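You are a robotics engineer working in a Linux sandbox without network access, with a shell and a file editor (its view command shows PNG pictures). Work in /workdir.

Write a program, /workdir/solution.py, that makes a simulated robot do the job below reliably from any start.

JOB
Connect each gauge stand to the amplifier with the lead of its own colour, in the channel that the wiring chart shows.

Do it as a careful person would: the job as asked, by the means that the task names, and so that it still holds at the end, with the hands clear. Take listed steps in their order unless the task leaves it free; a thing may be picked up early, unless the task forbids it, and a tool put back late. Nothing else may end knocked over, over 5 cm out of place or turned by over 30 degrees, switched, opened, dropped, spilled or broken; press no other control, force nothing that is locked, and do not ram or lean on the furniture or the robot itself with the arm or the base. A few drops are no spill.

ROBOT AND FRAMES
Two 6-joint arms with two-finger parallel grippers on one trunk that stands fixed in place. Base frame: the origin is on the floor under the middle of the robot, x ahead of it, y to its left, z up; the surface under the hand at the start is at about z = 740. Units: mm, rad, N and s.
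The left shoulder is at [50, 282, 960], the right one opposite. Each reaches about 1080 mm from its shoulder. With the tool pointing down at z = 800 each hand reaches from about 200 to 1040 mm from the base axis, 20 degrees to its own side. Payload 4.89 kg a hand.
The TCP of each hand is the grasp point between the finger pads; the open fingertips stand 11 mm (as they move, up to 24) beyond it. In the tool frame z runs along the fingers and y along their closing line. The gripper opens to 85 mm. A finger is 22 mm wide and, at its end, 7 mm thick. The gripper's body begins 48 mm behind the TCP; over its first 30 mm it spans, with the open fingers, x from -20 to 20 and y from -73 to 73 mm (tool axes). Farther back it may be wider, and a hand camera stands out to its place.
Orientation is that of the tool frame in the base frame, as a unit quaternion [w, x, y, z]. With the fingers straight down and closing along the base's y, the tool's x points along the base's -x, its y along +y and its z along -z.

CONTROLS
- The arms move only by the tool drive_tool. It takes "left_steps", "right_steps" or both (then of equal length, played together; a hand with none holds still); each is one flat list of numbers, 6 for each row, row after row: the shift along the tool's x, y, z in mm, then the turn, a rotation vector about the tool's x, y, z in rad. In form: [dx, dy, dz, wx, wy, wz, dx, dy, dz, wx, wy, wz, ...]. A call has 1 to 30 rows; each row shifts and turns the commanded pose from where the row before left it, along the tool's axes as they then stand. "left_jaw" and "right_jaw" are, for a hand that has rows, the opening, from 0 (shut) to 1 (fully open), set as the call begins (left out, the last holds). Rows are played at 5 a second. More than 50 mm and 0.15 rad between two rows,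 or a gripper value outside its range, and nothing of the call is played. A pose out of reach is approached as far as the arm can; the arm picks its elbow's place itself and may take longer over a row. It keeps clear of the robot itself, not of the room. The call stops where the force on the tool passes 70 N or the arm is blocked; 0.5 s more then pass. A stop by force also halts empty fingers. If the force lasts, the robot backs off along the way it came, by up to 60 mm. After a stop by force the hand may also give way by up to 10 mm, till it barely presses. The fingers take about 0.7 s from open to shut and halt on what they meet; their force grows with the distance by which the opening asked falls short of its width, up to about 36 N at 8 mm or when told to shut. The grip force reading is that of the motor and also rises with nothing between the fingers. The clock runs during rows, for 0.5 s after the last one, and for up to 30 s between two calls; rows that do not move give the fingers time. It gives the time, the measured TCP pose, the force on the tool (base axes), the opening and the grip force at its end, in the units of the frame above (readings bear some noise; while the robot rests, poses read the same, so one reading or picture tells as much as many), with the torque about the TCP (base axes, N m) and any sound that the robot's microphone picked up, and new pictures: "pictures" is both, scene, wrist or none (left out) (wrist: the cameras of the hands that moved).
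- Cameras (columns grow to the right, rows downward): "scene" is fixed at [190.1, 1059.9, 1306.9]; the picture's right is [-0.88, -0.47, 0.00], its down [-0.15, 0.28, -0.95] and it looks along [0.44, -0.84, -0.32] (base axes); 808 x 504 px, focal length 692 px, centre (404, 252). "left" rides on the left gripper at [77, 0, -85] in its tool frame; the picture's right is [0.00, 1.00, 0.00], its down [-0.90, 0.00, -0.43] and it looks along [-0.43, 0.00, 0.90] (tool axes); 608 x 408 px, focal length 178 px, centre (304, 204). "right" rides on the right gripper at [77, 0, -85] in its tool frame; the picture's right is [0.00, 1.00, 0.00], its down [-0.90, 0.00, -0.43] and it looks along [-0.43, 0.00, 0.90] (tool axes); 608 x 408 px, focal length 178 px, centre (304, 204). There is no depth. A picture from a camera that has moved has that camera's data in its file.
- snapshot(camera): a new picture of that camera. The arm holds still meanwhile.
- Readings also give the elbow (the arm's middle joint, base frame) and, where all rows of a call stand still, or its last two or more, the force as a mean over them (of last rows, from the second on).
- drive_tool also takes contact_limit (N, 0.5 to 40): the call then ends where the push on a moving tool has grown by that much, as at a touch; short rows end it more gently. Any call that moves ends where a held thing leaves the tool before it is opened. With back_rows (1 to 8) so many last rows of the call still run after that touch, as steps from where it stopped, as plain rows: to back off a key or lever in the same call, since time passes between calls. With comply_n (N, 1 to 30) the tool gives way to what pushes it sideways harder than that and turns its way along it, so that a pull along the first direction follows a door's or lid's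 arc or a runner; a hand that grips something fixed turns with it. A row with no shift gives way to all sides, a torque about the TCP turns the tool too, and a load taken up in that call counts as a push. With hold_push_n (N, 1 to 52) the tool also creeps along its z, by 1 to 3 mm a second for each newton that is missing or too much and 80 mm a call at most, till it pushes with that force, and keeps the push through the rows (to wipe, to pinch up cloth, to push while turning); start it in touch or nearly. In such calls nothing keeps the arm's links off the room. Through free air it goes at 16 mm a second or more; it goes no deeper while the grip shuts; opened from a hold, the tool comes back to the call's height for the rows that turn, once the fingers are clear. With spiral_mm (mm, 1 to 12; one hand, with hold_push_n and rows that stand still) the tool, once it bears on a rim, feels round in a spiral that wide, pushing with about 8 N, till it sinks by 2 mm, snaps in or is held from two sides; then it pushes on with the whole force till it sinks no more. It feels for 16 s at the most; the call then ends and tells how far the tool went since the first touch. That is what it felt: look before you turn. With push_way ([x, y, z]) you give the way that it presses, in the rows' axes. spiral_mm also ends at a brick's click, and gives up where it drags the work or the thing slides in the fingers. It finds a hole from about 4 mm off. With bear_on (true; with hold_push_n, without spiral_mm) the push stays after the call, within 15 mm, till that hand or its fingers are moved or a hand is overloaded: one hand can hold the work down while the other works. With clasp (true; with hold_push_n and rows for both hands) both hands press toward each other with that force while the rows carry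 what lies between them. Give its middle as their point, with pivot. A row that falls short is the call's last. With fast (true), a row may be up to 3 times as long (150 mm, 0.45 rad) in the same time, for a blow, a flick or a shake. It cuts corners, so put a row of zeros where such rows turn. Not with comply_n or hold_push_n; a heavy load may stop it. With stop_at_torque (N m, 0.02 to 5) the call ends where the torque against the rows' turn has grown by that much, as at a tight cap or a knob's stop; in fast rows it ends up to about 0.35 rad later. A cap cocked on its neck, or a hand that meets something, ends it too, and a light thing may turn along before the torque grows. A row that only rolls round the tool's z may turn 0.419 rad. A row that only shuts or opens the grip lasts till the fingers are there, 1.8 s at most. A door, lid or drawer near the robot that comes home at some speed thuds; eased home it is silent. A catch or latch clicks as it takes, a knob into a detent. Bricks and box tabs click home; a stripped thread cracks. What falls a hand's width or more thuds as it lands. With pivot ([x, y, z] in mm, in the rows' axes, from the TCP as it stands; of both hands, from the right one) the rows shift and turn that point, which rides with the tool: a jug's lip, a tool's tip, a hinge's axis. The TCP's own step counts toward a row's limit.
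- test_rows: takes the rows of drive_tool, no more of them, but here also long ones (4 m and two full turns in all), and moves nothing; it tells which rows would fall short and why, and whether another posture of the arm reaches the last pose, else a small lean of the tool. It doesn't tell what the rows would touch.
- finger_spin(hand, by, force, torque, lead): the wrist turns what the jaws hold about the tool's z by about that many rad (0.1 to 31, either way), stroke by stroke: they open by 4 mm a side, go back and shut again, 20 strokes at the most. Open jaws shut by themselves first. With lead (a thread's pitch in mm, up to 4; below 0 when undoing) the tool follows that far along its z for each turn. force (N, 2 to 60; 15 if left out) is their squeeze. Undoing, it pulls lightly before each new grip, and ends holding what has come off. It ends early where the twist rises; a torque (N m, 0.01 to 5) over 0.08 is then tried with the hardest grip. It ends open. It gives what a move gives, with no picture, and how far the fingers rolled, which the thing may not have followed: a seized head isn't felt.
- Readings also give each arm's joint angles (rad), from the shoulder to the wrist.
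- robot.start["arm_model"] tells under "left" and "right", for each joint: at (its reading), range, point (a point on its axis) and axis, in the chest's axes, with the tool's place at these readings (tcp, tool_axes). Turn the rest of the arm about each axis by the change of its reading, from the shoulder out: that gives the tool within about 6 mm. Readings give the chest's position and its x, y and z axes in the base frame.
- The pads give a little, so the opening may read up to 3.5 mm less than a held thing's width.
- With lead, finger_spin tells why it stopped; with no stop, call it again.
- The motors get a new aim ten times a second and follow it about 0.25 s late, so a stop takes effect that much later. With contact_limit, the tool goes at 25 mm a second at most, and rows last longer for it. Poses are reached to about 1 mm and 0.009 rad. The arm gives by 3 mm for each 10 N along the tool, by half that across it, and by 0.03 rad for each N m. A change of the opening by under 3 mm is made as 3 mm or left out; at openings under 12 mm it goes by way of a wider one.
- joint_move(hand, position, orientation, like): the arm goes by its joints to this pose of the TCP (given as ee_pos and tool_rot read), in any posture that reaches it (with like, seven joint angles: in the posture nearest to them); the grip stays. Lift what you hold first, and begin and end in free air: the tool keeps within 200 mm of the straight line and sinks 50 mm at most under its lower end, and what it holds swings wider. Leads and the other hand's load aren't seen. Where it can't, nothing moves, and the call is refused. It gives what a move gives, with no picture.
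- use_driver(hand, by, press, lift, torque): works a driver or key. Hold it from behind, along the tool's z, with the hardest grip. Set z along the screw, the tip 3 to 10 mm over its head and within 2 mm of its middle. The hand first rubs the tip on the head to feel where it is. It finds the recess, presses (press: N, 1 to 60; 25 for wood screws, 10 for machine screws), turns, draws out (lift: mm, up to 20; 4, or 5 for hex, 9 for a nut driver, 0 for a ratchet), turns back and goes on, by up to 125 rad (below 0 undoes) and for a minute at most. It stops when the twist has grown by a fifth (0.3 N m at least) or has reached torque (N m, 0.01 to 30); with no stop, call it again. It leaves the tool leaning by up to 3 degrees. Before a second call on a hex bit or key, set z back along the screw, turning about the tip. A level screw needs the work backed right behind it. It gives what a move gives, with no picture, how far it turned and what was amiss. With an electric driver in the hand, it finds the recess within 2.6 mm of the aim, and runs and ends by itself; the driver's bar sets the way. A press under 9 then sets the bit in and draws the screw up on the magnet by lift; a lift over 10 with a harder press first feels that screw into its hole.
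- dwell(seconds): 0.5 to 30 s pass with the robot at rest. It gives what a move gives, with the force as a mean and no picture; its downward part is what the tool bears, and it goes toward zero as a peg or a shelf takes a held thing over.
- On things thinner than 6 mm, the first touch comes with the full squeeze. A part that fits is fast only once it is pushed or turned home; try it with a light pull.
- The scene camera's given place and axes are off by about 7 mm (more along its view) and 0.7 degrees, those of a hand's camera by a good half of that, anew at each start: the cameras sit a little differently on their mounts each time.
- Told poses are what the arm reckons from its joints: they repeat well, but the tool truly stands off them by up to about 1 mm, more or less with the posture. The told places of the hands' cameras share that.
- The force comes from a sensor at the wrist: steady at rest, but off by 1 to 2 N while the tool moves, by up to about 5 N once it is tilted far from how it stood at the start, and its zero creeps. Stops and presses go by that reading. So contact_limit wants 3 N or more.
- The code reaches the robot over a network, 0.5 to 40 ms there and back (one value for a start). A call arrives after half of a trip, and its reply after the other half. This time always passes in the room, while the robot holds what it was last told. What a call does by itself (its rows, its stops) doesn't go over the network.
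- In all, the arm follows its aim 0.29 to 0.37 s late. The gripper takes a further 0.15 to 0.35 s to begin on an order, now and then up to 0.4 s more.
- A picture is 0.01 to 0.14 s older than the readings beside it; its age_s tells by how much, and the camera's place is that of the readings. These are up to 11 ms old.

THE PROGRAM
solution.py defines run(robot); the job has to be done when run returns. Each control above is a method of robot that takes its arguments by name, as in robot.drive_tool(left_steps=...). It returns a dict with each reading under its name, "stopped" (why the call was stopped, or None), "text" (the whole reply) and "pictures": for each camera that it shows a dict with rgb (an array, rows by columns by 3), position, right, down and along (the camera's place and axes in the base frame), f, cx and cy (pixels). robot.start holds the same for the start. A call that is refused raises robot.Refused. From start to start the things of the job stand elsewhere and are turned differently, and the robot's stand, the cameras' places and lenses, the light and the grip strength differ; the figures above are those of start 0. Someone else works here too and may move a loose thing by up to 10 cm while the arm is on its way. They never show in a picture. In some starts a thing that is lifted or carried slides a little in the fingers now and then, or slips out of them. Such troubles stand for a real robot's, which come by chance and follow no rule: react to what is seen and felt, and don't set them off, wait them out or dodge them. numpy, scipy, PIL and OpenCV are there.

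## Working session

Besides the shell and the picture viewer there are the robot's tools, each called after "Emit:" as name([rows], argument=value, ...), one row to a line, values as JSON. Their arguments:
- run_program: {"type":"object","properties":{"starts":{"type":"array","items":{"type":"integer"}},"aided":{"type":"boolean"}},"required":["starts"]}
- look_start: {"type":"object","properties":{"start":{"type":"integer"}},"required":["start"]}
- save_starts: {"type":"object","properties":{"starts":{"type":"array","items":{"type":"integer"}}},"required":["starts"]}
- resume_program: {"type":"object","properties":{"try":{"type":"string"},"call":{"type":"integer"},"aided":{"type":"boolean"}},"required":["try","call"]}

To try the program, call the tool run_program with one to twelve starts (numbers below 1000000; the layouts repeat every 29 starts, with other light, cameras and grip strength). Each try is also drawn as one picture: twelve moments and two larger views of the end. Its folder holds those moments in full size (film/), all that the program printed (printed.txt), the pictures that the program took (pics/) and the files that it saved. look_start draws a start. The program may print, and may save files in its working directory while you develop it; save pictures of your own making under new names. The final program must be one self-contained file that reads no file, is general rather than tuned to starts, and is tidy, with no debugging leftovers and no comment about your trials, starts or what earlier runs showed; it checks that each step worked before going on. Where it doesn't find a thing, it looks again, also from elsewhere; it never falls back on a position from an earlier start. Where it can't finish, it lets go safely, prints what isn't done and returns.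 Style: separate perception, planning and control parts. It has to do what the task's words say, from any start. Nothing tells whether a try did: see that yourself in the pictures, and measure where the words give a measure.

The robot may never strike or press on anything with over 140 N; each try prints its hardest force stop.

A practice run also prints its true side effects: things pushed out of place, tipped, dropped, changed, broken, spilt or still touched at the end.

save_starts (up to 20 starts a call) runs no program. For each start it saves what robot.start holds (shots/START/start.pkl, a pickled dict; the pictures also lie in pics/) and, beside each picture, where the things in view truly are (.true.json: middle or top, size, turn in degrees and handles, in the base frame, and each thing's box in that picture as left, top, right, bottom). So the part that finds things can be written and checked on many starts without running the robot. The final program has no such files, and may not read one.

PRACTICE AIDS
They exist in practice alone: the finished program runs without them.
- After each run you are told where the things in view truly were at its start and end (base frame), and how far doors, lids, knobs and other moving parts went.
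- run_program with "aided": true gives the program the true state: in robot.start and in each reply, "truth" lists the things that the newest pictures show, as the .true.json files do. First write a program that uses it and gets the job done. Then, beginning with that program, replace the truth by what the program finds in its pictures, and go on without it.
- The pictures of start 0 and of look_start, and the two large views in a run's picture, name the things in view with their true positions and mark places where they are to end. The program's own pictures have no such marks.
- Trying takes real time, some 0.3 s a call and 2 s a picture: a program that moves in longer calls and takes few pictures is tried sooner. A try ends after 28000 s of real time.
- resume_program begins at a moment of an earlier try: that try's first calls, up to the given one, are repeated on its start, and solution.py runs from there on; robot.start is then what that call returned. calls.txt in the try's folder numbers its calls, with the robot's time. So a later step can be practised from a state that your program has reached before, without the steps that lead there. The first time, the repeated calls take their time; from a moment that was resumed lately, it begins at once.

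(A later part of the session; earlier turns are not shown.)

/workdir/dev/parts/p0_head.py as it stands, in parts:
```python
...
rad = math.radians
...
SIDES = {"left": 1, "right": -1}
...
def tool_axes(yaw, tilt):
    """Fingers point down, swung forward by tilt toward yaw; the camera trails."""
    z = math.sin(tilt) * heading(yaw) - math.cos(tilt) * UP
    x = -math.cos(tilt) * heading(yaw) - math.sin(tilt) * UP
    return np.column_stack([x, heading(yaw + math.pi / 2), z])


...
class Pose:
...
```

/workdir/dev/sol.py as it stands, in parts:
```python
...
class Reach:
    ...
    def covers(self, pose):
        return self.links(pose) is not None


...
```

```bash
cd /workdir/dev; cat parts/p1_picture.py parts/p4_plugs.py; cat debug.py
```

```text
# ----------------------------------------------------------------------------
# Perception: pictures
# ----------------------------------------------------------------------------

class Picture:
    """A hand camera's picture, white-balanced, with its projection.

    mount is the camera's live correction: a shift and a turn in its own axes.
    """

    def __init__(self, data, hand, tool, opening, mount):
        self.hand, self.tool, self.opening, self.mount = hand, tool, opening, mount
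        self.told_position = np.array(data["position"], float)
        told = np.array([data["right"], data["down"], data["along"]], float)
        self.told_axes = Rotation.from_matrix(told).as_matrix()
        self.f = data["f"]
        self.middle = np.array([data["cx"], data["cy"]]) - 0.5
        self.rgb = self._balanced(np.asarray(data["rgb"], np.float32))
        self.bright = self.rgb.max(axis=2)
        self.pale = self.rgb.min(axis=2)
        self.colour, self.chroma = self._colours()
        self.clear = self._not_gripper()

    @staticmethod
    def _balanced(rgb):
        """Scale the channels so that the grey bench and walls come out as 1."""
        pixels = cv2.blur(rgb, (5, 5))[::4, ::4].reshape(-1, 3)
        high = pixels.max(axis=1)
        greyish = high - pixels.min(axis=1) < 0.3 * high
        lit = greyish & (high >= np.percentile(high[greyish], 65))
        return rgb / np.median(pixels[lit], axis=0).astype(np.float32)

    def _colours(self):
        """For each lead colour: how surely a pixel has it, and how much of it."""
        smooth = cv2.GaussianBlur(self.rgb, (0, 0), 0.6)
        hue = cv2.cvtColor(cv2.GaussianBlur(self.rgb, (0, 0), 0.8), cv2.COLOR_RGB2HSV)[..., 0]
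        spread = smooth.max(axis=2) - smooth.min(axis=2)
        vivid = np.clip((spread / (smooth.max(axis=2) + 0.15) - 0.09) / 0.16, 0, 1)
        colour, chroma = {}, {}
        for name, middle in HUES.items():
            off = np.abs((hue - middle + 180) % 360 - 180)
            window = np.clip(((24 if name in ("red", "yellow") else 40) - off) / 8, 0, 1)
            colour[name], chroma[name] = vivid * window, spread * window
        return colour, chroma

    def _not_gripper(self):
        balls = gripper_balls(round(self.opening))
        pixels, depth = self.project(self.tool.to_base(balls[:, :3]))
        slack = 2.5 if self.mount.any() else 7.0
        mask = np.ones(self.bright.shape, np.float32)
        for (u, v), z, radius in zip(pixels, depth, balls[:, 3]):
            if z > radius + 10:
                cv2.circle(mask, (round(u), round(v)), round((radius + slack) * self.f / z), 0, -1)
        mask[round(self.middle[1] + 0.6 * self.f):] = 0
        return mask

    def frame(self, mount=None):
        """The camera's place and its axes (rows: right, down, along)."""
        mount = self.mount if mount is None else mount
        return (self.told_position + mount[:3] @ self.told_axes,
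                turn_matrix(mount[3:]) @ self.told_axes)

    @property
    def eye(self):
        return self.frame()[0]

    def project(self, points, mount=None):
        position, axes = self.frame(mount)
        local = (np.asarray(points) - position) @ axes.T
        depth = local[..., 2]
        pixels = local[..., :2] * self.f / np.maximum(depth, 1.0)[..., None] + self.middle
        return pixels, depth

    def ray(self, pixels):
        flat = (np.asarray(pixels, float) - self.middle) / self.f
        return np.concatenate([flat, np.ones_like(flat[..., :1])], axis=-1) @ self.frame()[1]

    def on_level(self, pixels, height):
        ray = self.ray(pixels)
        return self.eye + ray * ((height - self.eye[2]) / ray[..., 2:])

    @staticmethod
    def read(layer, pixels, outside=0.0, order=1):
        where = np.moveaxis(np.asarray(pixels)[..., ::-1], -1, 0)
        return ndimage.map_coordinates(layer, where, order=order, cval=outside)

    def sample(self, layer, points):
        return self.read(layer, self.project(points)[0])

    def hull_mask(self, points, grow=0):
        """The pixels that the convex hull of some points covers."""
        mask = np.zeros(self.bright.shape, np.uint8)
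        pixels, depth = self.project(points)
        if (depth > 10).sum() >= 3:
            hull = cv2.convexHull(np.clip(pixels[depth > 10], -5000, 5000).round().astype(np.int32))
            cv2.fillConvexPoly(mask, hull, 1)
            if grow:
                cv2.polylines(mask, [hull], True, 1, 2 * grow + 1)
        return mask > 0


def polish(score, start, steps, rounds=60):
    """Climb to the nearest peak of score; steps gives the scale of each unknown."""
    steps = np.asarray(steps, float)
    simplex = np.vstack([np.zeros(len(steps)), np.eye(len(steps))])
    best = optimize.minimize(lambda x: -score(start + x * steps), simplex[0], method="Nelder-Mead",
                             options={"initial_simplex": simplex, "xatol": 0.03, "fatol": 1e-4,
                                      "maxfev": rounds * len(steps)})
    return start + best.x * steps, -best.fun


# ----------------------------------------------------------------------------
# Perception: plugs and cords
# ----------------------------------------------------------------------------

LEAD_CHROMA = {"red": 0.7, "yellow": 0.55, "green": 0.3, "blue": 0.55}
MAP_STEP = 2.0
HIDDEN = 255


def lead_paint(picture, colour):
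    """How much of each pixel a lead of this colour fills."""
    return np.clip(picture.chroma[colour] / LEAD_CHROMA[colour], 0, 1)


def bench_view(picture, boxes, seated=()):
    """The pixels in which neither the gripper, a box nor a seated plug hides the bench."""
    shown = picture.clear > 0
    for box in boxes.values():
        for low, high in box.blocks():
            shown &= ~picture.hull_mask(box.place(lattice(*zip(low, high))), grow=2)
    for plug in seated:
        shown &= ~picture.hull_mask(barrel_rims(plug), grow=3)
    return shown.astype(np.float32)


def plug_pattern(picture, colour, shown):
    """What a lying plug looks like: groups of (layer, points in its own frame, weight)."""
    paint = lead_paint(picture, colour) * shown
    others = np.max([picture.colour[name] for name in HUES if name != colour], axis=0) * shown
    dark = np.clip((0.75 - picture.bright) / 0.4, 0, 1) * (1 - paint) * shown
    level = [BARREL_RADIUS]
    return [(np.maximum(paint, 0.4 * others), lattice(range(-14, 15, 7), [-4.5, 0, 4.5], level), 0.75),
            (paint, lattice([-12, -4, 4, 12], [-11.5, 11.5], level), -0.5),
            (paint, lattice([25, 30, 36, 42], [-2, 2], level), -0.4),
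            (paint, lattice([-24], [-7, 7], level), -0.2),
            (dark, lattice([-25, -23], [0], level), 0.15),
            (ndimage.maximum_filter(paint, 3), lattice([-34, -39], [0], [6]), 0.2)]


def barrel_rims(plug):
    """Points round both ends of a more or less level plug's barrel."""
    angles = np.arange(24) * math.pi / 12
    across = heading(plug.yaw + math.pi / 2)
    rim = np.outer(np.cos(angles), across) + np.outer(np.sin(angles), np.cross(plug.axis, across))
    return (plug.along(np.array([[-BARREL_HALF], [BARREL_HALF]])) + BARREL_RADIUS * rim).reshape(-1, 3)


def outline_score(picture, paint, plug):
    """How sharply the paint ends along the outline that this plug's barrel would have."""
    pixels, _ = picture.project(barrel_rims(plug))
    hull = cv2.convexHull(pixels.astype(np.float32))[:, 0]
    edges = np.roll(hull, -1, axis=0) - hull
    lengths = np.linalg.norm(edges, axis=1)
    outward = edges[:, ::-1] * [1, -1] / np.maximum(lengths, 1e-6)[:, None]
    points = hull + np.multiply.outer((np.arange(6) + 0.5) / 6, edges)
    step = picture.read(paint, points - 1.3 * outward) - picture.read(paint, points + 1.3 * outward)
    return (step.mean(axis=0) * lengths).sum() / lengths.sum()


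def fit_lying_plug(picture, colour, pattern, seed, reach):
    """The plug that fits best within reach mm of a seed point on the bench."""
    shifts = np.arange(-reach, reach + 1, 3)
    places = lattice(seed[0] + shifts, seed[1] + shifts, np.arange(-12, 12) * math.pi / 12)
    start = places[np.argmax(pattern_scores(picture, pattern, places))]
    paint = pattern[1][0]

    def likeness(place):
        return pattern_scores(picture, pattern, place[None])[0]

    place, _ = polish(lambda p: likeness(p) + outline_score(picture, paint, lying_plug(colour, *p)),
                      start, (1.5, 1.5, 0.08), rounds=25)
    return lying_plug(colour, *place, likeness(place))


def boot_slide(picture, plug):
    """How far along its axis a plug's barrel and black boot show from their supposed place, and how clearly."""
    paint = picture.colour[plug.colour]
    dark = np.clip((0.75 - picture.bright) / 0.35, 0, 1) * (1 - paint)
    side = np.cross(plug.axis, picture.eye - plug.along(BOOT_END))
    side /= np.linalg.norm(side)
    slides = np.arange(-22, 6.1, 0.5)

    def mean(layer, first, last, width):
        line = plug.along(slides[:, None] + np.linspace(first, last, 12)) + 3.2 * np.cross(side, plug.axis)
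        return np.mean([picture.sample(layer, line + aside * side) for aside in (-width, 0, width)], axis=(0, 2))

    scores = (0.5 * mean(dark, BOOT_END, -BARREL_HALF, 1) + 0.5 * mean(paint, -BARREL_HALF, 0, 4)
              - 0.5 * mean(paint, BOOT_END, -BARREL_HALF, 4))
    return slides[np.argmax(scores)], scores.max()


class BenchView:
    """Pictures of the bench taken while nothing moved, and what they show together."""

    def __init__(self, boxes, seated):
        self.boxes, self.seated = boxes, seated
        self.pictures, self.shown, self.cords = [], [], []
        xs, ys = np.arange(480, 1000, MAP_STEP), np.arange(-900, 900, MAP_STEP)
        self.grid = lattice(xs, ys, [BENCH + BARREL_RADIUS]).reshape(len(xs), len(ys), 3)

    def add(self, picture):
        self.pictures.append(picture)
        self.shown.append(bench_view(picture, self.boxes, self.seated))

    def plugs(self, colour, least=0.62):
        """The lying plugs of a colour, the surest first."""
        fits = []
        for picture, shown in zip(self.pictures, self.shown):
            pattern = plug_pattern(picture, colour, shown)
            pixels, depth = picture.project(self.grid)
            mass = cv2.GaussianBlur(picture.read(pattern[1][0], pixels) * (depth > 20), (0, 0), 6 / MAP_STEP)
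            peaks = np.argwhere((mass == ndimage.maximum_filter(mass, 11)) & (mass > 0.3))
            for cell in sorted(peaks, key=lambda c: -mass[tuple(c)])[:6]:
                plug = fit_lying_plug(picture, colour, pattern, self.grid[tuple(cell)], 9)
                if plug.score > least:
                    fits.append((plug.score - np.linalg.norm(plug.centre - picture.eye) / 1500, plug))
        found = []
        for _, plug in sorted(fits, key=lambda fit: -fit[0]):
            if all(np.linalg.norm(plug.centre - other.centre) > 12 for other in found):
                found.append(plug)
        return found

    def mark_cords(self, loose):
        """Note for each pixel the colours of cord that it shows or may hide, one bit each."""
        self.cords = []
        for picture, shown in zip(self.pictures, self.shown):
            bits = np.zeros(shown.shape, np.uint8)
            for bit, colour in enumerate(HUES):
                paint = lead_paint(picture, colour) > 0.22
                for plug in loose:
                    if plug.colour == colour:
                        paint &= ~picture.hull_mask(barrel_rims(plug), grow=3)
                bits |= paint.astype(np.uint8) << bit
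            self.cords.append(np.where(shown > 0, bits, HIDDEN))

    def _agreed(self, points):
        """The bits that all pictures have at these points."""
        agreed = np.full(points.shape[:-1], HIDDEN)
        for picture, bits in zip(self.pictures, self.cords):
            pixels, depth = picture.project(points)
            agreed &= np.where(depth > 20, picture.read(bits, pixels, outside=HIDDEN, order=0), HIDDEN)
        return agreed

    def cords_over(self, points, but=None):
        """For points of the bench: whether a cord (but for one colour) lies on them, or hangs above them."""
        agreed = self._agreed(points[..., None, :] * [1, 1, 0] + np.outer(BENCH + np.arange(3, 52, 6), UP))
        others = sum(1 << bit for bit, colour in enumerate(HUES) if colour != but)
        return ((agreed & others > 0) & (agreed < HIDDEN)).any(axis=-1)

    def plain(self, least):
        """A map of the cells where the light grey bench shows."""
        plain = np.zeros(self.grid.shape[:2], bool)
        for picture, shown in zip(self.pictures, self.shown):
            pixels, depth = picture.project(self.grid * [1, 1, 0] + BENCH * UP)
            plain |= (picture.read(picture.pale * shown, pixels) > least) & (depth > 20)
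        return plain

    def bare(self):
        """A map of the cells where plain bench shows and no cord is."""
        return self.plain(0.62) & ~self.cords_over(self.grid)

    def edges(self):
        """The x of the bench's front edge, and for each side the y of its end."""
        plain = self.plain(0.55)
        _, middle = self.cells(self.boxes[AMPLIFIER].socket())
        front = np.argmax(plain[:, middle - 150:middle + 150].mean(axis=1) > 0.6)
        strip = ndimage.uniform_filter1d(plain[front + 5:front + 70].mean(axis=0), 9) > 0.3
        ends = {side: middle + side * np.argmin(np.r_[strip[middle::side][:-1], False]) for side in (1, -1)}
        return self.grid[front, 0, 0], {side: self.grid[0, end, 1] for side, end in ends.items()}

    def standing_out(self, plug):
        """How far a plug stands out from its seated place: infinity if it is gone, None if it is hidden."""
        fits = [boot_slide(picture, plug) for picture in self.pictures
                if picture.sample(picture.clear, plug.along(np.array([-50.0, -25.0, 0.0]))).min() > 0.99
                and np.linalg.norm(picture.eye - plug.centre) < 450]
        if not fits:
            return None
        slide, clearness = max(fits, key=lambda fit: fit[1])
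        return -slide if clearness > 0.25 else np.inf

    def cells(self, points):
        cells = np.round((points[..., :2] - self.grid[0, 0, :2]) / MAP_STEP).astype(int)
        return tuple(np.moveaxis(np.clip(cells, 0, np.array(self.grid.shape[:2]) - 1), -1, 0))


def barrel_ends(held):
    """The two arcs between which a held barrel's paint shows: its rounded front and its black boot."""
    angles = rad(10) * np.arange(-6, 7)
    arc = np.outer(np.sin(angles), ACROSS) + np.outer(np.cos(angles), np.cross(held.axis, ACROSS))
    return held.along(BARREL_HALF - 3.2) + BARREL_RADIUS * arc, held.along(-BARREL_HALF - 2) + BOOT_RADIUS * arc


def find_arc(picture, colour, arc, paint_side):
    """The middle pixel of the paint's edge that has an arc's shape, and how clear that edge is."""
    pixels, _ = picture.project(picture.tool.to_base(arc))
    inward = np.gradient(pixels, axis=0)[:, ::-1] * [1, -1]
    inward *= paint_side * np.sign(inward[:, 1].sum()) / np.linalg.norm(inward, axis=1, keepdims=True)
    across, down = np.arange(-3, 3.1, 0.2), np.arange(-12, 12.1, 0.2)
    shifts = lattice(across, down)

    def step(layer, width):
        inner, outer = (picture.read(layer, pixels + shifts[:, None] + way * width * inward) for way in (1, -1))
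        return ndimage.gaussian_filter((inner - outer).mean(axis=1).reshape(len(across), -1), 2).ravel()

    clearness = step(picture.colour[colour], 3.0)
    best = np.argmax(step(picture.chroma[colour], 1.2) * np.clip(clearness / max(0.6 * clearness.max(), 0.1), 0, 1))
    return pixels.mean(axis=0) + shifts[best], clearness[best]


def see_held(picture, held, lying):
    """How a plug sits in the fingers (tool frame), starting from a guess; None if it does not show.

    While it is lying its height is known. Once it is lifted it rather sinks than slides.
    """
    seen = [find_arc(picture, held.colour, arc, side) for arc, side in zip(barrel_ends(held), (-1, 1))]
    line = np.linspace(seen[0][0] + [0, 3], seen[1][0] + [0, 7], 24)
    hidden = sum(picture.read(picture.colour[name], line) for name in HUES if name != held.colour)
    if min(clearness for _, clearness in seen) < 0.2 or (hidden > 0.6).sum() > 1:
        return None
    spread = np.array([5, 0.7, 0.4, 0.12, 0.02] if lying else [1.2, 0.7, 2, 0.06, 0.02])
    own_axes = np.column_stack([held.axis, ACROSS, np.cross(held.axis, ACROSS)])

    def moved(slide, left, rise, pitch, yaw):
        if lying:
            rise += BARREL_HALF * abs(math.sin(pitch))
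        axis = own_axes @ [1, yaw, math.tan(pitch)]
        return replace(held, centre=held.centre + own_axes @ [slide, left, rise], axis=axis / np.linalg.norm(axis))

    def residuals(x):
        middles = [picture.project(picture.tool.to_base(arc))[0].mean(axis=0) for arc in barrel_ends(moved(*x))]
        return np.r_[np.ravel(np.subtract(middles, [pixel for pixel, _ in seen])) / 0.35, x / spread]

    fits = [optimize.least_squares(residuals, spread * [0, 0, 0, way, 0], x_scale=spread) for way in (-0.3, 0.3)]
    return moved(*min(fits, key=lambda fit: fit.cost).x)


# ---- development logging ----
import pickle, sys, time, traceback
_F=open('notes.txt','w'); _LOG=[]; _T0=time.time(); _J=[]; _TRUTH={}
def _n(*a): print(*a,file=_F,flush=True)
def _r(v,k=1): return np.round(np.asarray(v,float),k).tolist()
def _pl(p): return '%s(%.0f,%.0f,%.0f|%.2f)'%(p.colour[0],*p.centre[:2],np.degrees(p.yaw),p.score)
def _mv(m): return 'None' if m is None else '%s->%s %s t%.0f s%.0f a%.0f o%d c%.0f%s'%(_pl(m.plug),m.socket[0][0]+str(m.socket[1]+1),m.hand[0].upper(),np.degrees(m.grip.tilt),np.degrees(m.grip.skew),m.grip.along,m.grip.opening,m.cost,(' lean%.0f'%np.degrees(m.lean) if m.lean else '') if m.spot is None else ' RELAY'+_pl(m.spot))
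def _who():
    f=sys._getframe(2); out=[]
    while f:
        if isinstance(f.f_locals.get('self'),Job) and f.f_code.co_name not in ('step','work','make','<lambda>'): out.append(f.f_code.co_name)
        f=f.f_back
    return '/'.join(out[::-1])
_play=Arms.play; _calls=[0]
def _p(self,paths,opening=None,**o):
    self.readings.pop('heard',None); s=_play(self,paths,opening,**o); _calls[0]+=1; R=self.readings
    _n('   #%d t%.1f rt%.0f %s'%(_calls[0],R['time'],time.time()-_T0,_who()),*['%s%s F%s w%.1f e%.1f/%.3f'%(h[0].upper(),_r(R[h+'_ee_pos']),_r(R[h+'_force']),R[h+'_grip_width'],*self.pose(h).gap(self.aims[h])) for h in paths],R.get('heard') or '',(s or '')[:150])
    return s
Arms.play=_p
def _look(self,hand):
    rep=self.robot.snapshot(camera=hand); data=rep['pictures'][hand]; _calls[0]+=1
    sc=_J[0].scene
    _LOG.append(dict(call=_calls[0],who=_who(),hand=hand,tool=(self.pose(hand).position,self.pose(hand).axes),opening=self.opening(hand),mount=self.mounts[hand].copy(),
        data=dict(data,rgb=cv2.imencode('.png',np.asarray(data['rgb']))[1]),truth=rep.get('truth'),boxes={n:(b.x,b.y,b.yaw) for n,b in sc.boxes.items()},done=set(sc.filled),wanted=dict(sc.wanted)))
    _n('   #%d pic%d %s %s'%(_calls[0],len(_LOG)-1,hand,_who()))
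    return Picture(data,hand,self.pose(hand),self.opening(hand),self.mounts[hand])
Arms.look=_look
def _wrap(owner,name,show):
    f=getattr(owner,name) if owner else globals()[name]
    def g(*a,**k):
        t=time.process_time(); r=f(*a,**k); _n(name,'[%.1fs]'%(time.process_time()-t),show(r,*a)); return r
    setattr(owner,name,g) if owner else globals().__setitem__(name,g)
_wrap(Planner,'next_move',lambda r,s,k:'lim%d '%k+_mv(r)+'   of '+' '.join(map(_pl,s.scene.loose)))
_wrap(Planner,'move_for',lambda r,*a:_mv(r))
def _sh(r,p,h,lying=None):
    if r is None: return None
    b=r.in_base(p.tool); g=h.in_base(p.tool); return _r([*((b.centre-g.centre)@level_axes(g.yaw)),np.degrees(math.asin(b.axis[2]))])
_wrap(None,'see_held',_sh)
_wrap(Planner,'next_sweep',lambda r,*a:r and (_pl(r.pair),r.hand,[_r(p.position[:2],0) for p in r.poses]))
_wrap(Job,'look_over_bench',lambda r,j,v:(r,{k[0][0]+str(k[1]+1):v for k,v in j.standing.items()}))
_wrap(Planner,'press',lambda r,*a:r and (r.hand,round(np.degrees(r.tilt)),r.brace and (_r(r.brace.position,0),_r(np.degrees(r.brace.angles),0))))
_dp=Job.depth
def _depth(self,*a): r=_dp(self,*a); _n('      d%.1f'%r); return r
Job.depth=_depth
_wrap(None,'socket_offset',lambda r,*a:r if r is None else _r(r))
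_wrap(None,'wiring_from',lambda r,x:(r,len(x)))
_wrap(None,'calibrate',lambda r,p,b,m,f:({n[0]:sum(s[1]==n for s in r) for n in b},[_r(v[:3]) for v in m.values()]))
_wrap(Job,'survey',lambda r,j:{n[0]:_r([b.x,b.y,np.degrees(b.yaw)]) for n,b in j.scene.boxes.items()})
_ti=Trouble.__init__
def _tr(self,*a): _ti(self,*a); _n('TROUBLE',*a)
Trouble.__init__=_tr
_ji=Job.__init__
def _j(self,robot): _ji(self,robot); _J.append(self)
Job.__init__=_j
_ct=Job.carry_to
def _carry_to(self,move,held,goal):
    V=int(abs(self.arms.robot.start['left_ee_pos'][0])*10+0.5)%3
    mates=[p for p in self.scene.plugs(move.plug.colour) if p is not move.plug]; start=self.arms.aims[move.hand]
    if mates and move.spot is None and abs(goal.position[1]-start.position[1])>230 and start.position[2]<775:
        _n('variant',V); side=cord_side(move.plug)
        if V==1:
            via=Pose(mates[0].centre*[1,1,0]+[0,-100*side,start.position[2]+HOVER],goal.axes)
            self.carry(move,[start.moved(HOVER*UP),via])
        if V==2:
            top=start.moved(220*UP)
            self.carry(move,[top,Pose(np.r_[goal.position[:2],top.position[2]],goal.axes)])
            return self.carry(move,[goal])
    _ct(self,move,held,goal)
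Job.carry_to=_carry_to
_run=run
def run(robot):
    try: _run(robot)
    except Exception: _n(traceback.format_exc()); raise
    finally: pickle.dump(_LOG,open('log.pkl','wb'))
```

```bash
cd /workdir/dev; for f in s.py top.py p.py v.py t16.py; do echo "### $f"; cat $f; done; ls; ls ../runs | tail -20
```

```text
### s.py
# s.py RUNGLOB : one line per attempt
import sys,re,glob
for d in sorted(glob.glob('/workdir/runs/'+sys.argv[1])):
    print('==',d[14:]); cur=''; call=0; pic=''; F=[]
    def flush():
        global cur,F
        if cur: print(cur+(' F<=%.0f'%max(F) if F else ''))
        cur='';F=[]
    for l in open(d+'/notes.txt'):
        l=l.rstrip(); m=re.match(r'\s+#(\d+) (\S+) (\S+) (\S*)',l)
        if m:
            call=int(m[1])
            if m[2].startswith('pic'): pic=m[2][3:]
            elif m[4].endswith('/push'): F.append(-float(re.search(r'F\[([^,]*)',l)[1])); cur+=' SNAP' if 'snap' in l else ''
            elif m[4].endswith('find_mouth') and 'stopped' in l: cur+=' !'
            continue
        l=re.sub(r' \[[\d.]+s\]','',l); w=l.split(' ',1)
        if w[0]=='next_move':
            if 'None' in l[:22] and 'lim3' in l: continue
            flush(); cur='#%d p%s '%(call,pic)+re.sub(r'\|[\d.]+|lim3 ','',w[1].split('   of')[0]); first=cur
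        elif w[0]=='move_for':
            t=re.sub(r'\|[\d.]+| c\d+','',w[1].split('>')[-1])
            if t not in re.sub(r' c\d+','',first): cur+=' => '+t
        elif w[0]=='boot_slide':
            v=eval(w[1])[1]
            if abs(v[0])>3 or v[1]<.5: cur+=' boot%s'%v
        elif w[0]=='socket_offset':
            v=eval(w[1])
            if v is None or max(map(abs,v))>1: cur+=' off%s'%v
        elif w[0]=='brace': cur+=' nobrace' if 'None' in l else ' brace'
        elif w[0]=='TROUBLE': cur+=' [#%d %s]'%(call,w[1][:60].replace('the ',''))
        elif w[0]=='survey': flush(); print('survey',l[7:].replace("'",'').replace(', ',','))
        elif w[0] not in('calibrate','wiring_from'): cur+=' {%s}'%l[:100]
    flush()
### top.py
# top.py RUN [first last] : rectified top view at each bench look
from v import *
def top(ps,sc,k=0.62,xr=(540,930),yh=470,z=747):
    yc=sc.boxes[AMPLIFIER].y
    xs=np.arange(xr[1],xr[0],-1/k); ys=np.arange(yc+yh,yc-yh,-1/k)
    g=lattice(xs,ys,[z]).reshape(len(xs),len(ys),3); out=np.zeros(g.shape,np.uint8); best=np.full(g.shape[:2],1e9)
    for p in ps:
        px,d=p.project(g); im=cv2.remap(bgr(p),*px.astype(np.float32).transpose(2,0,1),cv2.INTER_LINEAR)
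        c=np.linalg.norm(g-p.eye,axis=2)+1000*(p.read(p.clear,px)<.5)+5000*(d<10); m=c<best; out[m]=im[m]; best[m]=c[m]
    return out
if __name__=='__main__':
    L=load(sys.argv[1]); ks=[k for k,e in enumerate(L[:-1]) if e['who'].startswith('choose') and e['hand']=='left' and not L[k-1]['who'].startswith('choose')]
    if len(sys.argv)>2: ks=[k for k in ks if int(sys.argv[2])<=k<=int(sys.argv[3])]
    x0=min(v[0] for v in L[ks[0]]['boxes'].values())
    mont([label(top([pic(L[k]),pic(L[k+1])],scene(L[k]),k=.5 if len(ks)>6 else .75,xr=(x0-260,x0+70),yh=440),k) for k in ks[:15]],3 if len(ks)>6 else 2,'/workdir/dev/m0.png')
### p.py
# p.py RUN from to : compact push trace
import sys,re,glob
d=glob.glob('/workdir/runs/'+sys.argv[1])[0]; lo,hi=map(int,sys.argv[2:4]); out=[]; last=''
for l in open(d+'/notes.txt'):
    m=re.match(r'\s+#(\d+) t\S+ rt\S+ (\S+) (\w)\[([^]]*)\] F\[([^]]*)\] w(\S+)',l)
    if m and lo<=int(m[1])<=hi:
        w=m[2].split('/')[-1]; p=eval(m[4]); f=eval(m[5])
        out.append(('' if w==last else '\n %s#%s '%(w,m[1]))+'%.1f,%.0f,%.0f(%.0f,%.0f,%.0f)'%(*p,*f)+('!' if 'stopped' in l else '')+('S' if 'snap' in l else '')); last=w
print(sys.argv[1],' '.join(out))
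### v.py
import pickle,sys,glob
from sol import *
from mont import mont
def load(run):
    d=glob.glob('/workdir/runs/'+run)[0]; return pickle.load(open(d+'/log.pkl','rb'))
def pic(e):
    return Picture(dict(e['data'],rgb=cv2.imdecode(e['data']['rgb'],-1)),e['hand'],Pose(*e['tool']),e['opening'],e['mount'])
def scene(e): return Scene({n:Box(n,*v) for n,v in e['boxes'].items()},dict(e['wanted']),set(e['done']))
def bgr(p,g=190): return np.clip(p.rgb[...,::-1]*g,0,255).astype(np.uint8)
def crop(p,c,w,h,k,marks=()):
    M=np.array([[-k,0,k*(c[0]+w/2)],[0,-k,k*(c[1]+h/2)]],float)
    im=cv2.warpAffine(bgr(p,230),M,(int(w*k),int(h*k)),flags=cv2.INTER_CUBIC)
    for m in marks:
        q=M@np.r_[m,1]; cv2.circle(im,(round(q[0]),round(q[1])),2,(255,0,255),-1)
    return im
def label(im,t): im=np.ascontiguousarray(im); cv2.putText(im,str(t),(3,14),0,.5,(255,255,255),1); return im
if __name__=='__main__':
    L=load(sys.argv[1]); ims=[label(bgr(pic(L[int(k)]))[::-1,::-1],'%s %s'%(k,L[int(k)]['who'])) for k in sys.argv[2:]]
    mont(ims,2,'/workdir/dev/m0.png')
### t16.py
from t7 import *
from t7 import _pl,_mv
for d in sorted(glob.glob('/workdir/runs/01[12]_*')):
    run=d[14:]; L=load(run); k=[k for k,e in enumerate(L) if e['who'].startswith('choose')][0]
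    sc,pl=setup(L,[k,k+1]); print(run,sc.bench.edges()[0],round(sc.boxes[AMPLIFIER].y))
    while True:
        t=time.time(); w=pl.next_sweep()
        if w is None: break
        if 0: print('  ',_pl(w.pair),w.hand,[p.position[:2].round().tolist() for p in w.poses[1:]],'%.1f'%(time.time()-t))
        side=cord_side(w.pair); e=w.poses[-1].position
        sc.loose=[p for p in sc.loose if p.colour!=w.pair.colour]+[lying_plug(w.pair.colour,e[0]-55+dx,e[1]-side*250,-side*rad(100)) for dx in (-21,21)]
    sc.bench.cords_over=lambda p,but=None: np.zeros(p.shape[:-1],bool)
    while sc.loose:
        m=pl.next_move(3)
        if m is None: print('   stuck'); break
        print('    ',_mv(m),end='')
        if m.socket[0]==AMPLIFIER: r=pl.press(m.socket,m.hand); print(' press',r.hand[0],r.brace is not None,end='')
        sc.loose=[p for p in sc.loose if p.colour!=m.plug.colour]; sc.filled|=set(sc.free_sockets(m.plug.colour))
    print(' ',[(r.hand[0],r.brace is not None) for r in (pl.press((AMPLIFIER,i),None) for i in (2,3))])
ba0.py
build.sh
debug.py
e1.py
e2.py
e3.py
e4.py
e5.py
ed.py
kin.py
m0.png
m1.png
mont.py
n.py
o1.py
o2.py
p.py
parts
parts_v12
s.py
sol.py
t1.py
t10.py
t11.py
t12.py
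t13.py
t14.py
t15.py
t16.py
t17.py
t2.py
t3.py
t4.py
t5.py
t6.py
t7.py
t8.py
t9.py
top.py
truth.py
v.py
xlib.py
006_start0
008_start13
008_start16
008_start2
008_start22
008_start30
008_start8
009_start0
010_start0
010_start16
011_start0
011_start16
012_start1
012_start10
012_start16
012_start3
012_start5
012_start6
012_start7
012_start9
```

```bash
cd /workdir/dev; cat t7.py t17.py; cat parts/p2_boxes.py; nproc; free -g
```

```text
from v import *
import time,truth
def _pl(p): return '%s(%.0f,%.0f,%.0f|%.2f)'%(p.colour[0],*p.centre[:2],np.degrees(p.yaw),p.score)
def _mv(m): return 'None' if m is None else '%s->%s %s t%.0f s%.0f a%.0f o%d c%.0f%s'%(_pl(m.plug),m.socket[0][0]+str(m.socket[1]+1),m.hand[0].upper(),np.degrees(m.grip.tilt),np.degrees(m.grip.skew),m.grip.along,m.grip.opening,m.cost,(' lean%.0f'%np.degrees(m.lean) if m.lean else '') if m.spot is None else ' RELAY'+_pl(m.spot))
st=truth.start(0); reach={h:Reach(st['arm_model'][h],st['chest position'],st['chest axes']) for h in SIDES}
def setup(L,ks):
    sc=scene(L[ks[0]]); sc.bench=BenchView(sc.boxes,sc.seated())
    for k in ks: sc.bench.add(pic(L[k]))
    sc.loose=[p for c in HUES if sc.free_sockets(c) for p in sc.bench.plugs(c)[:len(sc.free_sockets(c))]]
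    sc.bench.mark_cords(sc.loose); return sc,Planner(sc,reach)
if __name__=='__main__':
  for run in ('010_start0','010_start16'):
    L=load(run)
    for k,e in enumerate(L[:60]):
        if e['who']=='line_up':
            p=pic(e); g=Grip(p.tool.angles[1]); pl=lying_plug('red',0,0,0); h=pl.in_tool(g.pose(pl)).in_base(p.tool)
            print(run,k,max([(np.round(boot_slide(p,replace(h,colour=c),12)[::-1],2).tolist(),c) for c in HUES]))
        if e['who'].startswith('choose') and e['hand']=='left' and run=='010_start16':
            t=time.time(); sc,pl=setup(L,[k,k+1]); t1=time.time(); m=pl.next_move(3); print(run,k,_mv(m),'%.1f %.1f'%(t1-t,time.time()-t1))
    for i in range(4):
        for h in SIDES:
            sc=scene(L[20]); pl=Planner(sc,reach); o='left' if h=='right' else 'right'; t=time.time()
            r=pl.brace((AMPLIFIER,i),o,h,Grip(rad(20)).pose(sc.entering((AMPLIFIER,i),14))); print(i,h,r and (sc.boxes[AMPLIFIER].local(r.position).round(),np.degrees(r.angles).round()),'%.1f'%(time.time()-t))
from t7 import *
from t7 import _pl,_mv
for d in sorted(glob.glob('/workdir/runs/01[12]_*')):
    run=d[14:]; L=load(run); k=[k for k,e in enumerate(L) if e['who'].startswith('choose')][0]
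    sc,pl=setup(L,[k,k+1])
    if run=='012_start7':
        pair=sc.pair('red'); print(pair, pl.sweep(pair)); 
        for x,y in ((762,-760),(707,-590),(700,-260)): print([pl.reach[h].covers(Pose(np.array([x,y,765.]),tool_axes(pair.yaw,0))) for h in SIDES])
    sc.loose=[p for p in sc.loose if p.colour in('green','blue')]; allp=list(sc.loose)
    sc.bench.cords_over=lambda p,but=None: np.zeros(p.shape[:-1],bool)
    for c in ('green','blue'):
        sc.loose=allp; r,f=sorted(sc.plugs(c),key=lambda p:-p.centre[0])
        m=pl.direct(r,(c,0),Obstacles(sc,r))
        if m and m.cost<40: continue
        sc.loose=[p for p in allp if p is not f]
        m2=pl.direct(r,(c,0),Obstacles(sc,r)); sc.loose=allp
        P=list(itertools.islice(pl.picks(r,Obstacles(sc,r)),6))
        print(run,_mv(m),'| no mate:',_mv(m2),[(round(np.degrees(g.tilt)),round(np.degrees(g.skew)),g.along) for _,g in P])
# ----------------------------------------------------------------------------
# Perception: stands, amplifier and sockets
# ----------------------------------------------------------------------------

def box_pattern(picture, name):
    """What a box looks like: groups of (layer, points in its own frame, weight)."""
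    if name == AMPLIFIER:
        dark = np.clip((0.95 - picture.bright) / 0.3, 0, 1) * picture.clear
        white = np.clip((picture.pale - 0.7) / 0.25, 0, 1) * picture.clear
        rows = (50, 62, 74, 86, 96)
        meters = [y + d for y in CHANNEL_OFFSETS for d in (-7, 0, 7)]
        strips = [y + d for y in (-50, 0, 50) for d in (-6, 0, 6)] + [-98, -93, 93, 98]
        return [(dark, lattice(rows, meters, [72]), 0.4),
                (white, lattice(rows, strips, [72]), 0.3),
                (white, lattice([7, 35], range(-95, 96, 10), [72]), 0.3)]
    paint = picture.colour[name] * picture.clear
    label = (1 - picture.colour[name]) * np.clip(picture.pale / 0.35, 0, 1) * picture.clear
    across = range(-32, 33, 8)
    around = np.vstack([lattice([-6], across, [0]), lattice(range(10, 101, 15), [-47, 47], [70])])
    frame = np.vstack([lattice([0], across, [6]), lattice([0], [-34, 34], [10, 15, 20, 25])])
    return [(paint, lattice([0], across, [29, 36, 55, 63]), 0.25),
            (paint, np.vstack([lattice([8, 18], across, [70]),
                               lattice(range(30, 101, 10), [-32, -26, 26, 32], [70])]), 0.25),
            (paint, frame, 0.2),
            (label, lattice([0], range(-27, 28, 6), [12, 17, 22]), 0.3),
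            (paint, around, -0.3)]


def pattern_scores(picture, pattern, places):
    """How well a pattern fits at each of the places (rows of x, y, yaw)."""
    cos, sin = np.cos(places[:, 2:]), np.sin(places[:, 2:])
    total = 0.0
    for layer, points, weight in pattern:
        ahead, left, height = points.T
        world = np.stack(np.broadcast_arrays(places[:, :1] + cos * ahead - sin * left,
                                             places[:, 1:2] + sin * ahead + cos * left,
                                             BENCH + height), axis=-1)
        total = total + weight * picture.sample(layer, world).mean(axis=1)
    return total


def box_seeds(picture, name):
    """Rough places of the front face, from blobs of paint or from the dark meters."""
    if name == AMPLIFIER:
        spots = lattice(np.arange(680, 1030, 9), np.arange(-330, 331, 7), rad(1) * np.arange(-24, 25, 12))
        thinned = [(layer, points[::4], weight) for layer, points, weight in box_pattern(picture, name)]
        scores = pattern_scores(picture, thinned, spots)
        seeds = []
        for spot in spots[np.argsort(-scores)[:60], :2]:
            if all(np.linalg.norm(spot - other) > 20 for other in seeds):
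                seeds.append(spot)
        return seeds[:4]
    solid = cv2.morphologyEx((picture.colour[name] * picture.clear > 0.5).astype(np.uint8),
                             cv2.MORPH_OPEN, np.ones((5, 5), np.uint8))
    _, _, stats, centres = cv2.connectedComponentsWithStats(solid)
    seeds = []
    for index in 1 + np.argsort(-stats[1:, cv2.CC_STAT_AREA])[:5]:
        spot = picture.on_level(centres[index], BENCH + 55)
        if picture.ray(centres[index])[2] < 0 and 600 < spot[0] < 1150 and abs(spot[1]) < 750:
            seeds.append(spot[:2] - [20, 0])
    return seeds[:2]


def find_box(picture, name):
    """The best fit of a stand or the amplifier in one picture: (box, score)."""
    pattern = box_pattern(picture, name)
    reach = 12 if name == AMPLIFIER else 48
    shifts = np.arange(-reach, reach + 1, 6)
    best = (None, 0.0)
    for x, y in box_seeds(picture, name):
        places = lattice(x + shifts, y + shifts, rad(1) * np.arange(-40, 41, 10))
        start = places[np.argmax(pattern_scores(picture, pattern, places))]
        place, score = polish(lambda p: pattern_scores(picture, pattern, p[None])[0], start, (3, 3, 0.08))
        if score > best[1]:
            best = (Box(name, *place), score)
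    return best


def find_boxes(pictures, names, least=0.7):
    """The named boxes that the pictures show, each from its best picture."""
    found = {}
    for name in names:
        fits = [(*find_box(picture, name), picture) for picture in pictures]
        ranked = [(score - np.linalg.norm(box.socket() - picture.eye) / 3000, index)
                  for index, (box, score, picture) in enumerate(fits) if score > least]
        if ranked:
            found[name] = fits[max(ranked)[1]][0]
    return found


def find_socket(picture, box, index, window, between_fingers=False):
    """The pixel of a socket's black disc within window mm of its place, or None."""
    sight = picture.eye - box.socket(index)
    distance = np.linalg.norm(sight)
    if distance > 430 or -sight @ heading(box.yaw) < 0.42 * distance:
        return None
    step = 0.4
    marks = np.arange(-window - 10, window + 10 + step, step)
    up, left = np.meshgrid(marks, marks, indexing="ij")
    pixels, _ = picture.project(box.place(
        np.stack([0 * up, box.offsets[index] + left, SOCKET_HEIGHT + up], axis=-1)))
    patch = picture.read(picture.bright, pixels)
    core = cv2.GaussianBlur(patch, (0, 0), 1.7 / step)
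    ring = [np.roll(core, (round(7.5 / step * math.sin(a)), round(7.5 / step * math.cos(a))), (0, 1))
            for a in np.arange(8) * math.pi / 4]
    contrast = 1 - core / (np.sort(ring, axis=0)[1] + 0.02)
    contrast[np.hypot(up, left) > window] = 0
    if not between_fingers:
        contrast[cv2.erode(picture.read(picture.clear, pixels), np.ones((31, 31))) < 0.99] = 0
    peak = np.unravel_index(np.argmax(contrast), contrast.shape)
    if contrast[peak] < 0.3:
        return None
    spot = np.array([up[peak], left[peak]])
    level = core[peak] / (1 - contrast[peak])
    darkness = np.clip(0.5 * (level + core[peak]) + 0.1 * level - patch, 0, None)
    for _ in range(4):
        weight = darkness * np.clip(5.5 - np.hypot(up - spot[0], left - spot[1]), 0, 1)
        spot = np.array([(weight * up).sum(), (weight * left).sum()]) / weight.sum()
    return picture.project(box.place([0, box.offsets[index] + spot[1], SOCKET_HEIGHT + spot[0]]))[0]


def socket_offset(picture, box, index):
    """How far left of and above its supposed place a socket shows between the fingers, or None."""
    pixel = find_socket(picture, box, index, 5, between_fingers=True)
    if pixel is None:
        return None
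    eye, ray = box.local(picture.eye), picture.ray(pixel) @ level_axes(box.yaw)
    return (eye - ray * eye[0] / ray[0])[1:] - [box.offsets[index], SOCKET_HEIGHT]


def sight_sockets(pictures, boxes, filled, window):
    """Every empty socket that the pictures show: (picture, box name, index, pixel)."""
    sightings = []
    for picture, box in itertools.product(pictures, boxes.values()):
        for index in range(len(box.offsets)):
            pixel = None if (box.name, index) in filled else find_socket(picture, box, index, window)
            if pixel is not None:
                sightings.append((picture, box.name, index, pixel))
    return sightings


def calibrate(pictures, boxes, mounts, filled):
    """Adjust camera mounts and boxes together till all socket sightings agree.

    Changes boxes and mounts in place; gives the sightings that fit.
    """
    hands, names = list(mounts), list(boxes)
    rough = np.array([(box.x, box.y, box.yaw) for box in boxes.values()])
    doubt = [np.repeat([5, 0.01], 3) * (0.05 if mount.any() else 1) for mount in mounts.values()]
    spread = np.r_[np.ravel(doubt), np.tile([15, 15, 0.1], len(names)), np.full(3 * len(pictures), 0.35)]
    centre = np.r_[np.ravel(list(mounts.values())), rough.ravel(), np.zeros(3 * len(pictures))]

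    def unpack(x):
        placed = x[12:12 + rough.size].reshape(-1, 3)
        return (dict(zip(hands, x[:12].reshape(2, 6))),
                {name: Box(name, *place) for name, place in zip(names, placed)},
                x[12 + rough.size:].reshape(-1, 3))

    def misses(x, sightings):
        mount, box, play = unpack(x)
        out = []
        for picture, slack in zip(pictures, play):
            own = [s for s in sightings if s[0] is picture]
            if own:
                points = np.array([box[name].socket(index) for _, name, index, _ in own]) + slack
                out.append(picture.project(points, mount[picture.hand])[0] - [s[3] for s in own])
        return np.vstack(out)

    def residuals(x, sightings, noise):
        miss = misses(x, sightings) / noise
        size = np.linalg.norm(miss, axis=1, keepdims=True) + 1e-9
        return np.r_[(miss * np.sqrt(4 * np.log1p(size ** 2 / 4)) / size).ravel(), (x - centre) / spread]

    x, good = centre.copy(), []
    for window, noise in ((16, 2.0), (8, 0.5), (3, 0.15)):
        sightings = sight_sockets(pictures, boxes, filled, window)
        if not sightings:
            break
        x = optimize.least_squares(residuals, x, x_scale=spread, args=(sightings, noise), max_nfev=25).x
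        mount, box, _ = unpack(x)
        boxes.update(box)
        for hand in hands:
            mounts[hand][:] = mount[hand]
        good = [s for s, miss in zip(sightings, misses(x, sightings)) if np.linalg.norm(miss) < 0.7]
    return good


def stand_yaw(pictures, stand):
    """A stand's turn about its socket, from the edges of its label and its top."""
    across, depths = np.arange(-27, 28, 3.0), np.arange(12, 100, 4.0)
    # Each edge: points on it and the way across it toward the paint.
    label = [(lattice([0], across, [24.7]), (0, 0, 1)), (lattice([0], across, [9.7]), (0, 0, -1))]
    yaws = stand.yaw + rad(0.25) * np.arange(-60, 61)
    scores = np.zeros(len(yaws))
    for picture in pictures:
        eye = stand.local(picture.eye)
        distance = np.linalg.norm(eye - [0, 0, SOCKET_HEIGHT])
        if distance > 420 or -eye[0] < 0.4 * distance:
            continue
        edges = list(label)
        for side in (1, -1):
            if side * eye[1] < 0:
                edges.append((lattice(depths, [side * 38], [68]), (0, -side, 0)))
        paint = picture.colour[stand.name]
        for points, way in edges:
            step = np.array(way) * 1.1 * distance / picture.f
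            tones = []
            for yaw in yaws:
                turned = replace(stand, yaw=yaw)
                inner, outer = (picture.project(turned.place(points + s * step))[0] for s in (1, -1))
                seen = picture.read(picture.clear, outer) * picture.read(picture.clear, inner)
                change = picture.read(picture.pale, outer) - picture.read(picture.pale, inner)
                tones.append((seen * np.clip(change, 0, None) * picture.read(paint, inner)).sum())
            scores += np.array(tones) / distance
    return yaws[np.argmax(ndimage.gaussian_filter1d(scores, 3))] if scores.any() else stand.yaw


2
               total        used        free      shared  buff/cache   available
Mem:               3           0           3           0           0           3
Swap:              0           0           0
```

View /workdir/start0/pics/000_scene.png

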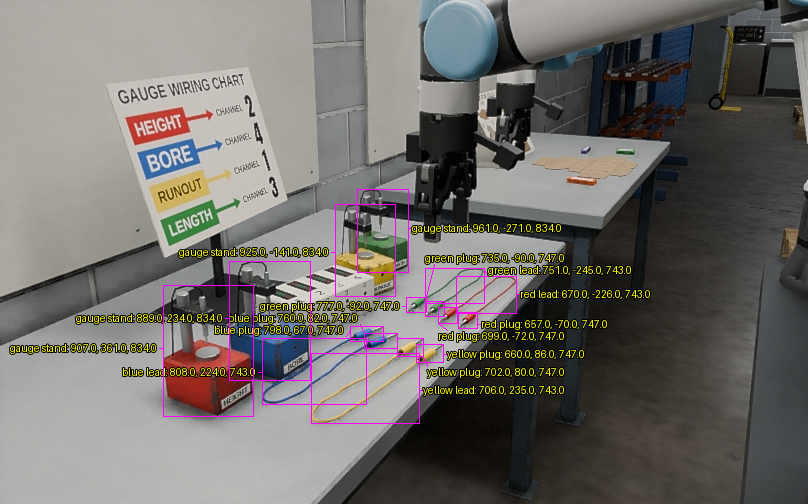

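```bash
cd /workdir/dev; cat > t18.py <<'E'
from t7 import *
for h in SIDES:
    s=SIDES[h]
    print(h, np.round(reach[h].limits,2).tolist(), reach[h].rest)
    for x,y in ((700,200),(660,300),(660,520),(760,740),(760,800)):
        print((x,y),[(a,reach[h].covers(Pose(np.array([x,s*y,765.]),tool_axes(rad(-s*a),0)))) for a in (60,75,90,100,110,130,150)])
E
python3 t18.py; python3 t16.py
```

```text
left [[-2.97, 2.97], [-1.66, 1.95], [0.0, 0.0], [0.4, 2.86], [-1.15, 4.76], [-2.97, 2.97], [-2.93, 2.93]] [0.07714 0.08238 0.      1.76662 1.84935 1.57115 0.07383]
(700, 200) [(60, True), (75, True), (90, True), (100, False), (110, False), (130, False), (150, False)]
(660, 300) [(60, True), (75, True), (90, True), (100, False), (110, False), (130, False), (150, False)]
(660, 520) [(60, True), (75, True), (90, True), (100, False), (110, False), (130, False), (150, False)]
(760, 740) [(60, True), (75, True), (90, True), (100, False), (110, False), (130, False), (150, False)]
(760, 800) [(60, True), (75, True), (90, True), (100, False), (110, False), (130, False), (150, False)]
right [[-2.97, 2.97], [-1.66, 1.95], [0.0, 0.0], [0.4, 2.86], [-1.15, 4.76], [-2.97, 2.97], [-2.93, 2.93]] [0.03665 0.2707  0.      1.56556 1.83609 1.5708  0.037  ]
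(700, 200) [(60, True), (75, True), (90, True), (100, True), (110, True), (130, True), (150, True)]
(660, 300) [(60, True), (75, True), (90, True), (100, True), (110, True), (130, True), (150, True)]
(660, 520) [(60, True), (75, True), (90, True), (100, True), (110, True), (130, True), (150, False)]
(760, 740) [(60, True), (75, True), (90, True), (100, True), (110, True), (130, True), (150, False)]
(760, 800) [(60, True), (75, True), (90, True), (100, True), (110, True), (130, True), (150, False)]
011_start0 620.0 55
     g(776,-103,88|0.95)->g1 R t20 s0 a0 o29 c0     y(702,87,-99|0.89)->a1 L t20 s15 a0 o35 c22 lean14 press l True     b(802,77,-113|0.90)->b1 L t20 s25 a0 o40 c38     r(694,-414,100|0.00)->a2 R t20 s0 a0 o29 c0 press l True  [('r', True), ('r', True)]
011_start16 672.0 47
     g(846,-59,85|0.99)->g1 R t35 s-25 a0 o40 c56     b(840,141,-85|0.99)->b1 L t28 s34 a0 o46 c57     y(746,510,-100|0.00)->a1 L t20 s15 a0 o35 c22 press l True     r(746,-410,100|0.00)->a2 R t20 s0 a0 o29 c0 press l True  [('r', True), ('r', True)]
012_start1 570.0 -49
     g(786,-224,101|0.92)->g1 R t20 s-165 a7 o35 c163 RELAYg(724,-300,101|0.00)     b(797,127,-86|0.85)->b1 L t28 s15 a0 o35 c28     y(644,414,-100|0.00)->a1 L t20 s15 a0 o35 c22 press l True     r(644,-508,100|0.00)->a2 R t20 s0 a0 o29 c0 press l True  [('r', True), ('r', True)]
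012_start10 572.0 -104
     g(755,-248,86|0.99)->g1 R t35 s-25 a0 o40 c56 lean14     y(650,-9,-95|1.01)->a1 R t20 s0 a0 o29 c0 press l True     b(745,-34,-101|0.94)->b1 R t28 s165 a7 o35 c169 RELAYb(676,40,-101|0.00)     r(646,-562,100|0.00)->a2 R t20 s0 a0 o29 c0 press l True  [('r', True), ('r', True)]
012_start16 672.0 46
     g(846,-59,84|0.99)->g1 R t35 s-25 a0 o40 c56     b(840,141,-85|0.97)->b1 L t28 s34 a0 o46 c57     y(746,508,-100|0.00)->a1 L t20 s15 a0 o35 c22 press l True     r(746,-412,100|0.00)->a2 R t20 s0 a0 o29 c0 press l True  [('r', True), ('r', True)]
012_start3 622.0 -39
     g(818,-123,98|0.87)->g1 R t20 s-25 a0 o33 c52     b(814,42,-85|0.79)->b1 L t20 s0 a0 o29 c0     y(696,412,-100|0.00)->a1 L t20 s15 a0 o35 c22 press l True     r(696,-512,100|0.00)->a2 R t20 s0 a0 o29 c0 press l True  [('r', True), ('r', True)]
012_start5 572.0 50
     g(777,-121,94|1.03)->g1 R t20 s0 a0 o29 c0     b(786,252,-60|0.88)->b1 L t20 s0 a0 o29 c0     y(646,512,-100|0.00)->a1 L t20 s15 a0 o35 c22 press l True     r(646,-412,100|0.00)->a2 R t20 s0 a0 o29 c0 press l True  [('r', True), ('r', True)]
012_start6 622.0 -99
     g(833,-134,119|0.95)->g1 R t20 s-180 a0 o29 c133 RELAYg(772,-200,89|0.00)     y(697,-51,-101|1.04)->a1 R t20 s0 a0 o29 c0 press l True     b(816,-11,-122|0.95)->b1 L t13 s34 a-6 o46 c70     r(696,-558,100|0.00)->a2 R t20 s0 a0 o29 c0 press l True  [('r', True), ('r', True)]
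012_start7 622.0 -108
     g(807,-189,84|0.99)->g1 R t28 s-15 a-6 o35 c35     b(786,-71,-88|0.94)->b1 L t28 s15 a0 o35 c28     y(696,360,-100|0.00)->a1 L t20 s15 a0 o35 c22 press l True     r(696,-560,100|0.00)->a2 R t20 s0 a0 o29 c0 press l True  [('r', True), ('r', True)]
012_start9 620.0 53
     b(792,81,-99|0.94)->b1 L t20 s15 a0 o35 c22     g(793,-89,100|0.88)->g1 L t20 s-180 a0 o29 c133 RELAYg(724,-140,100|0.00)     y(694,514,-100|0.00)->a1 L t20 s15 a0 o35 c22 press l True     r(694,-410,100|0.00)->a2 R t20 s0 a0 o29 c0 press l True  [('r', True), ('r', True)]
```

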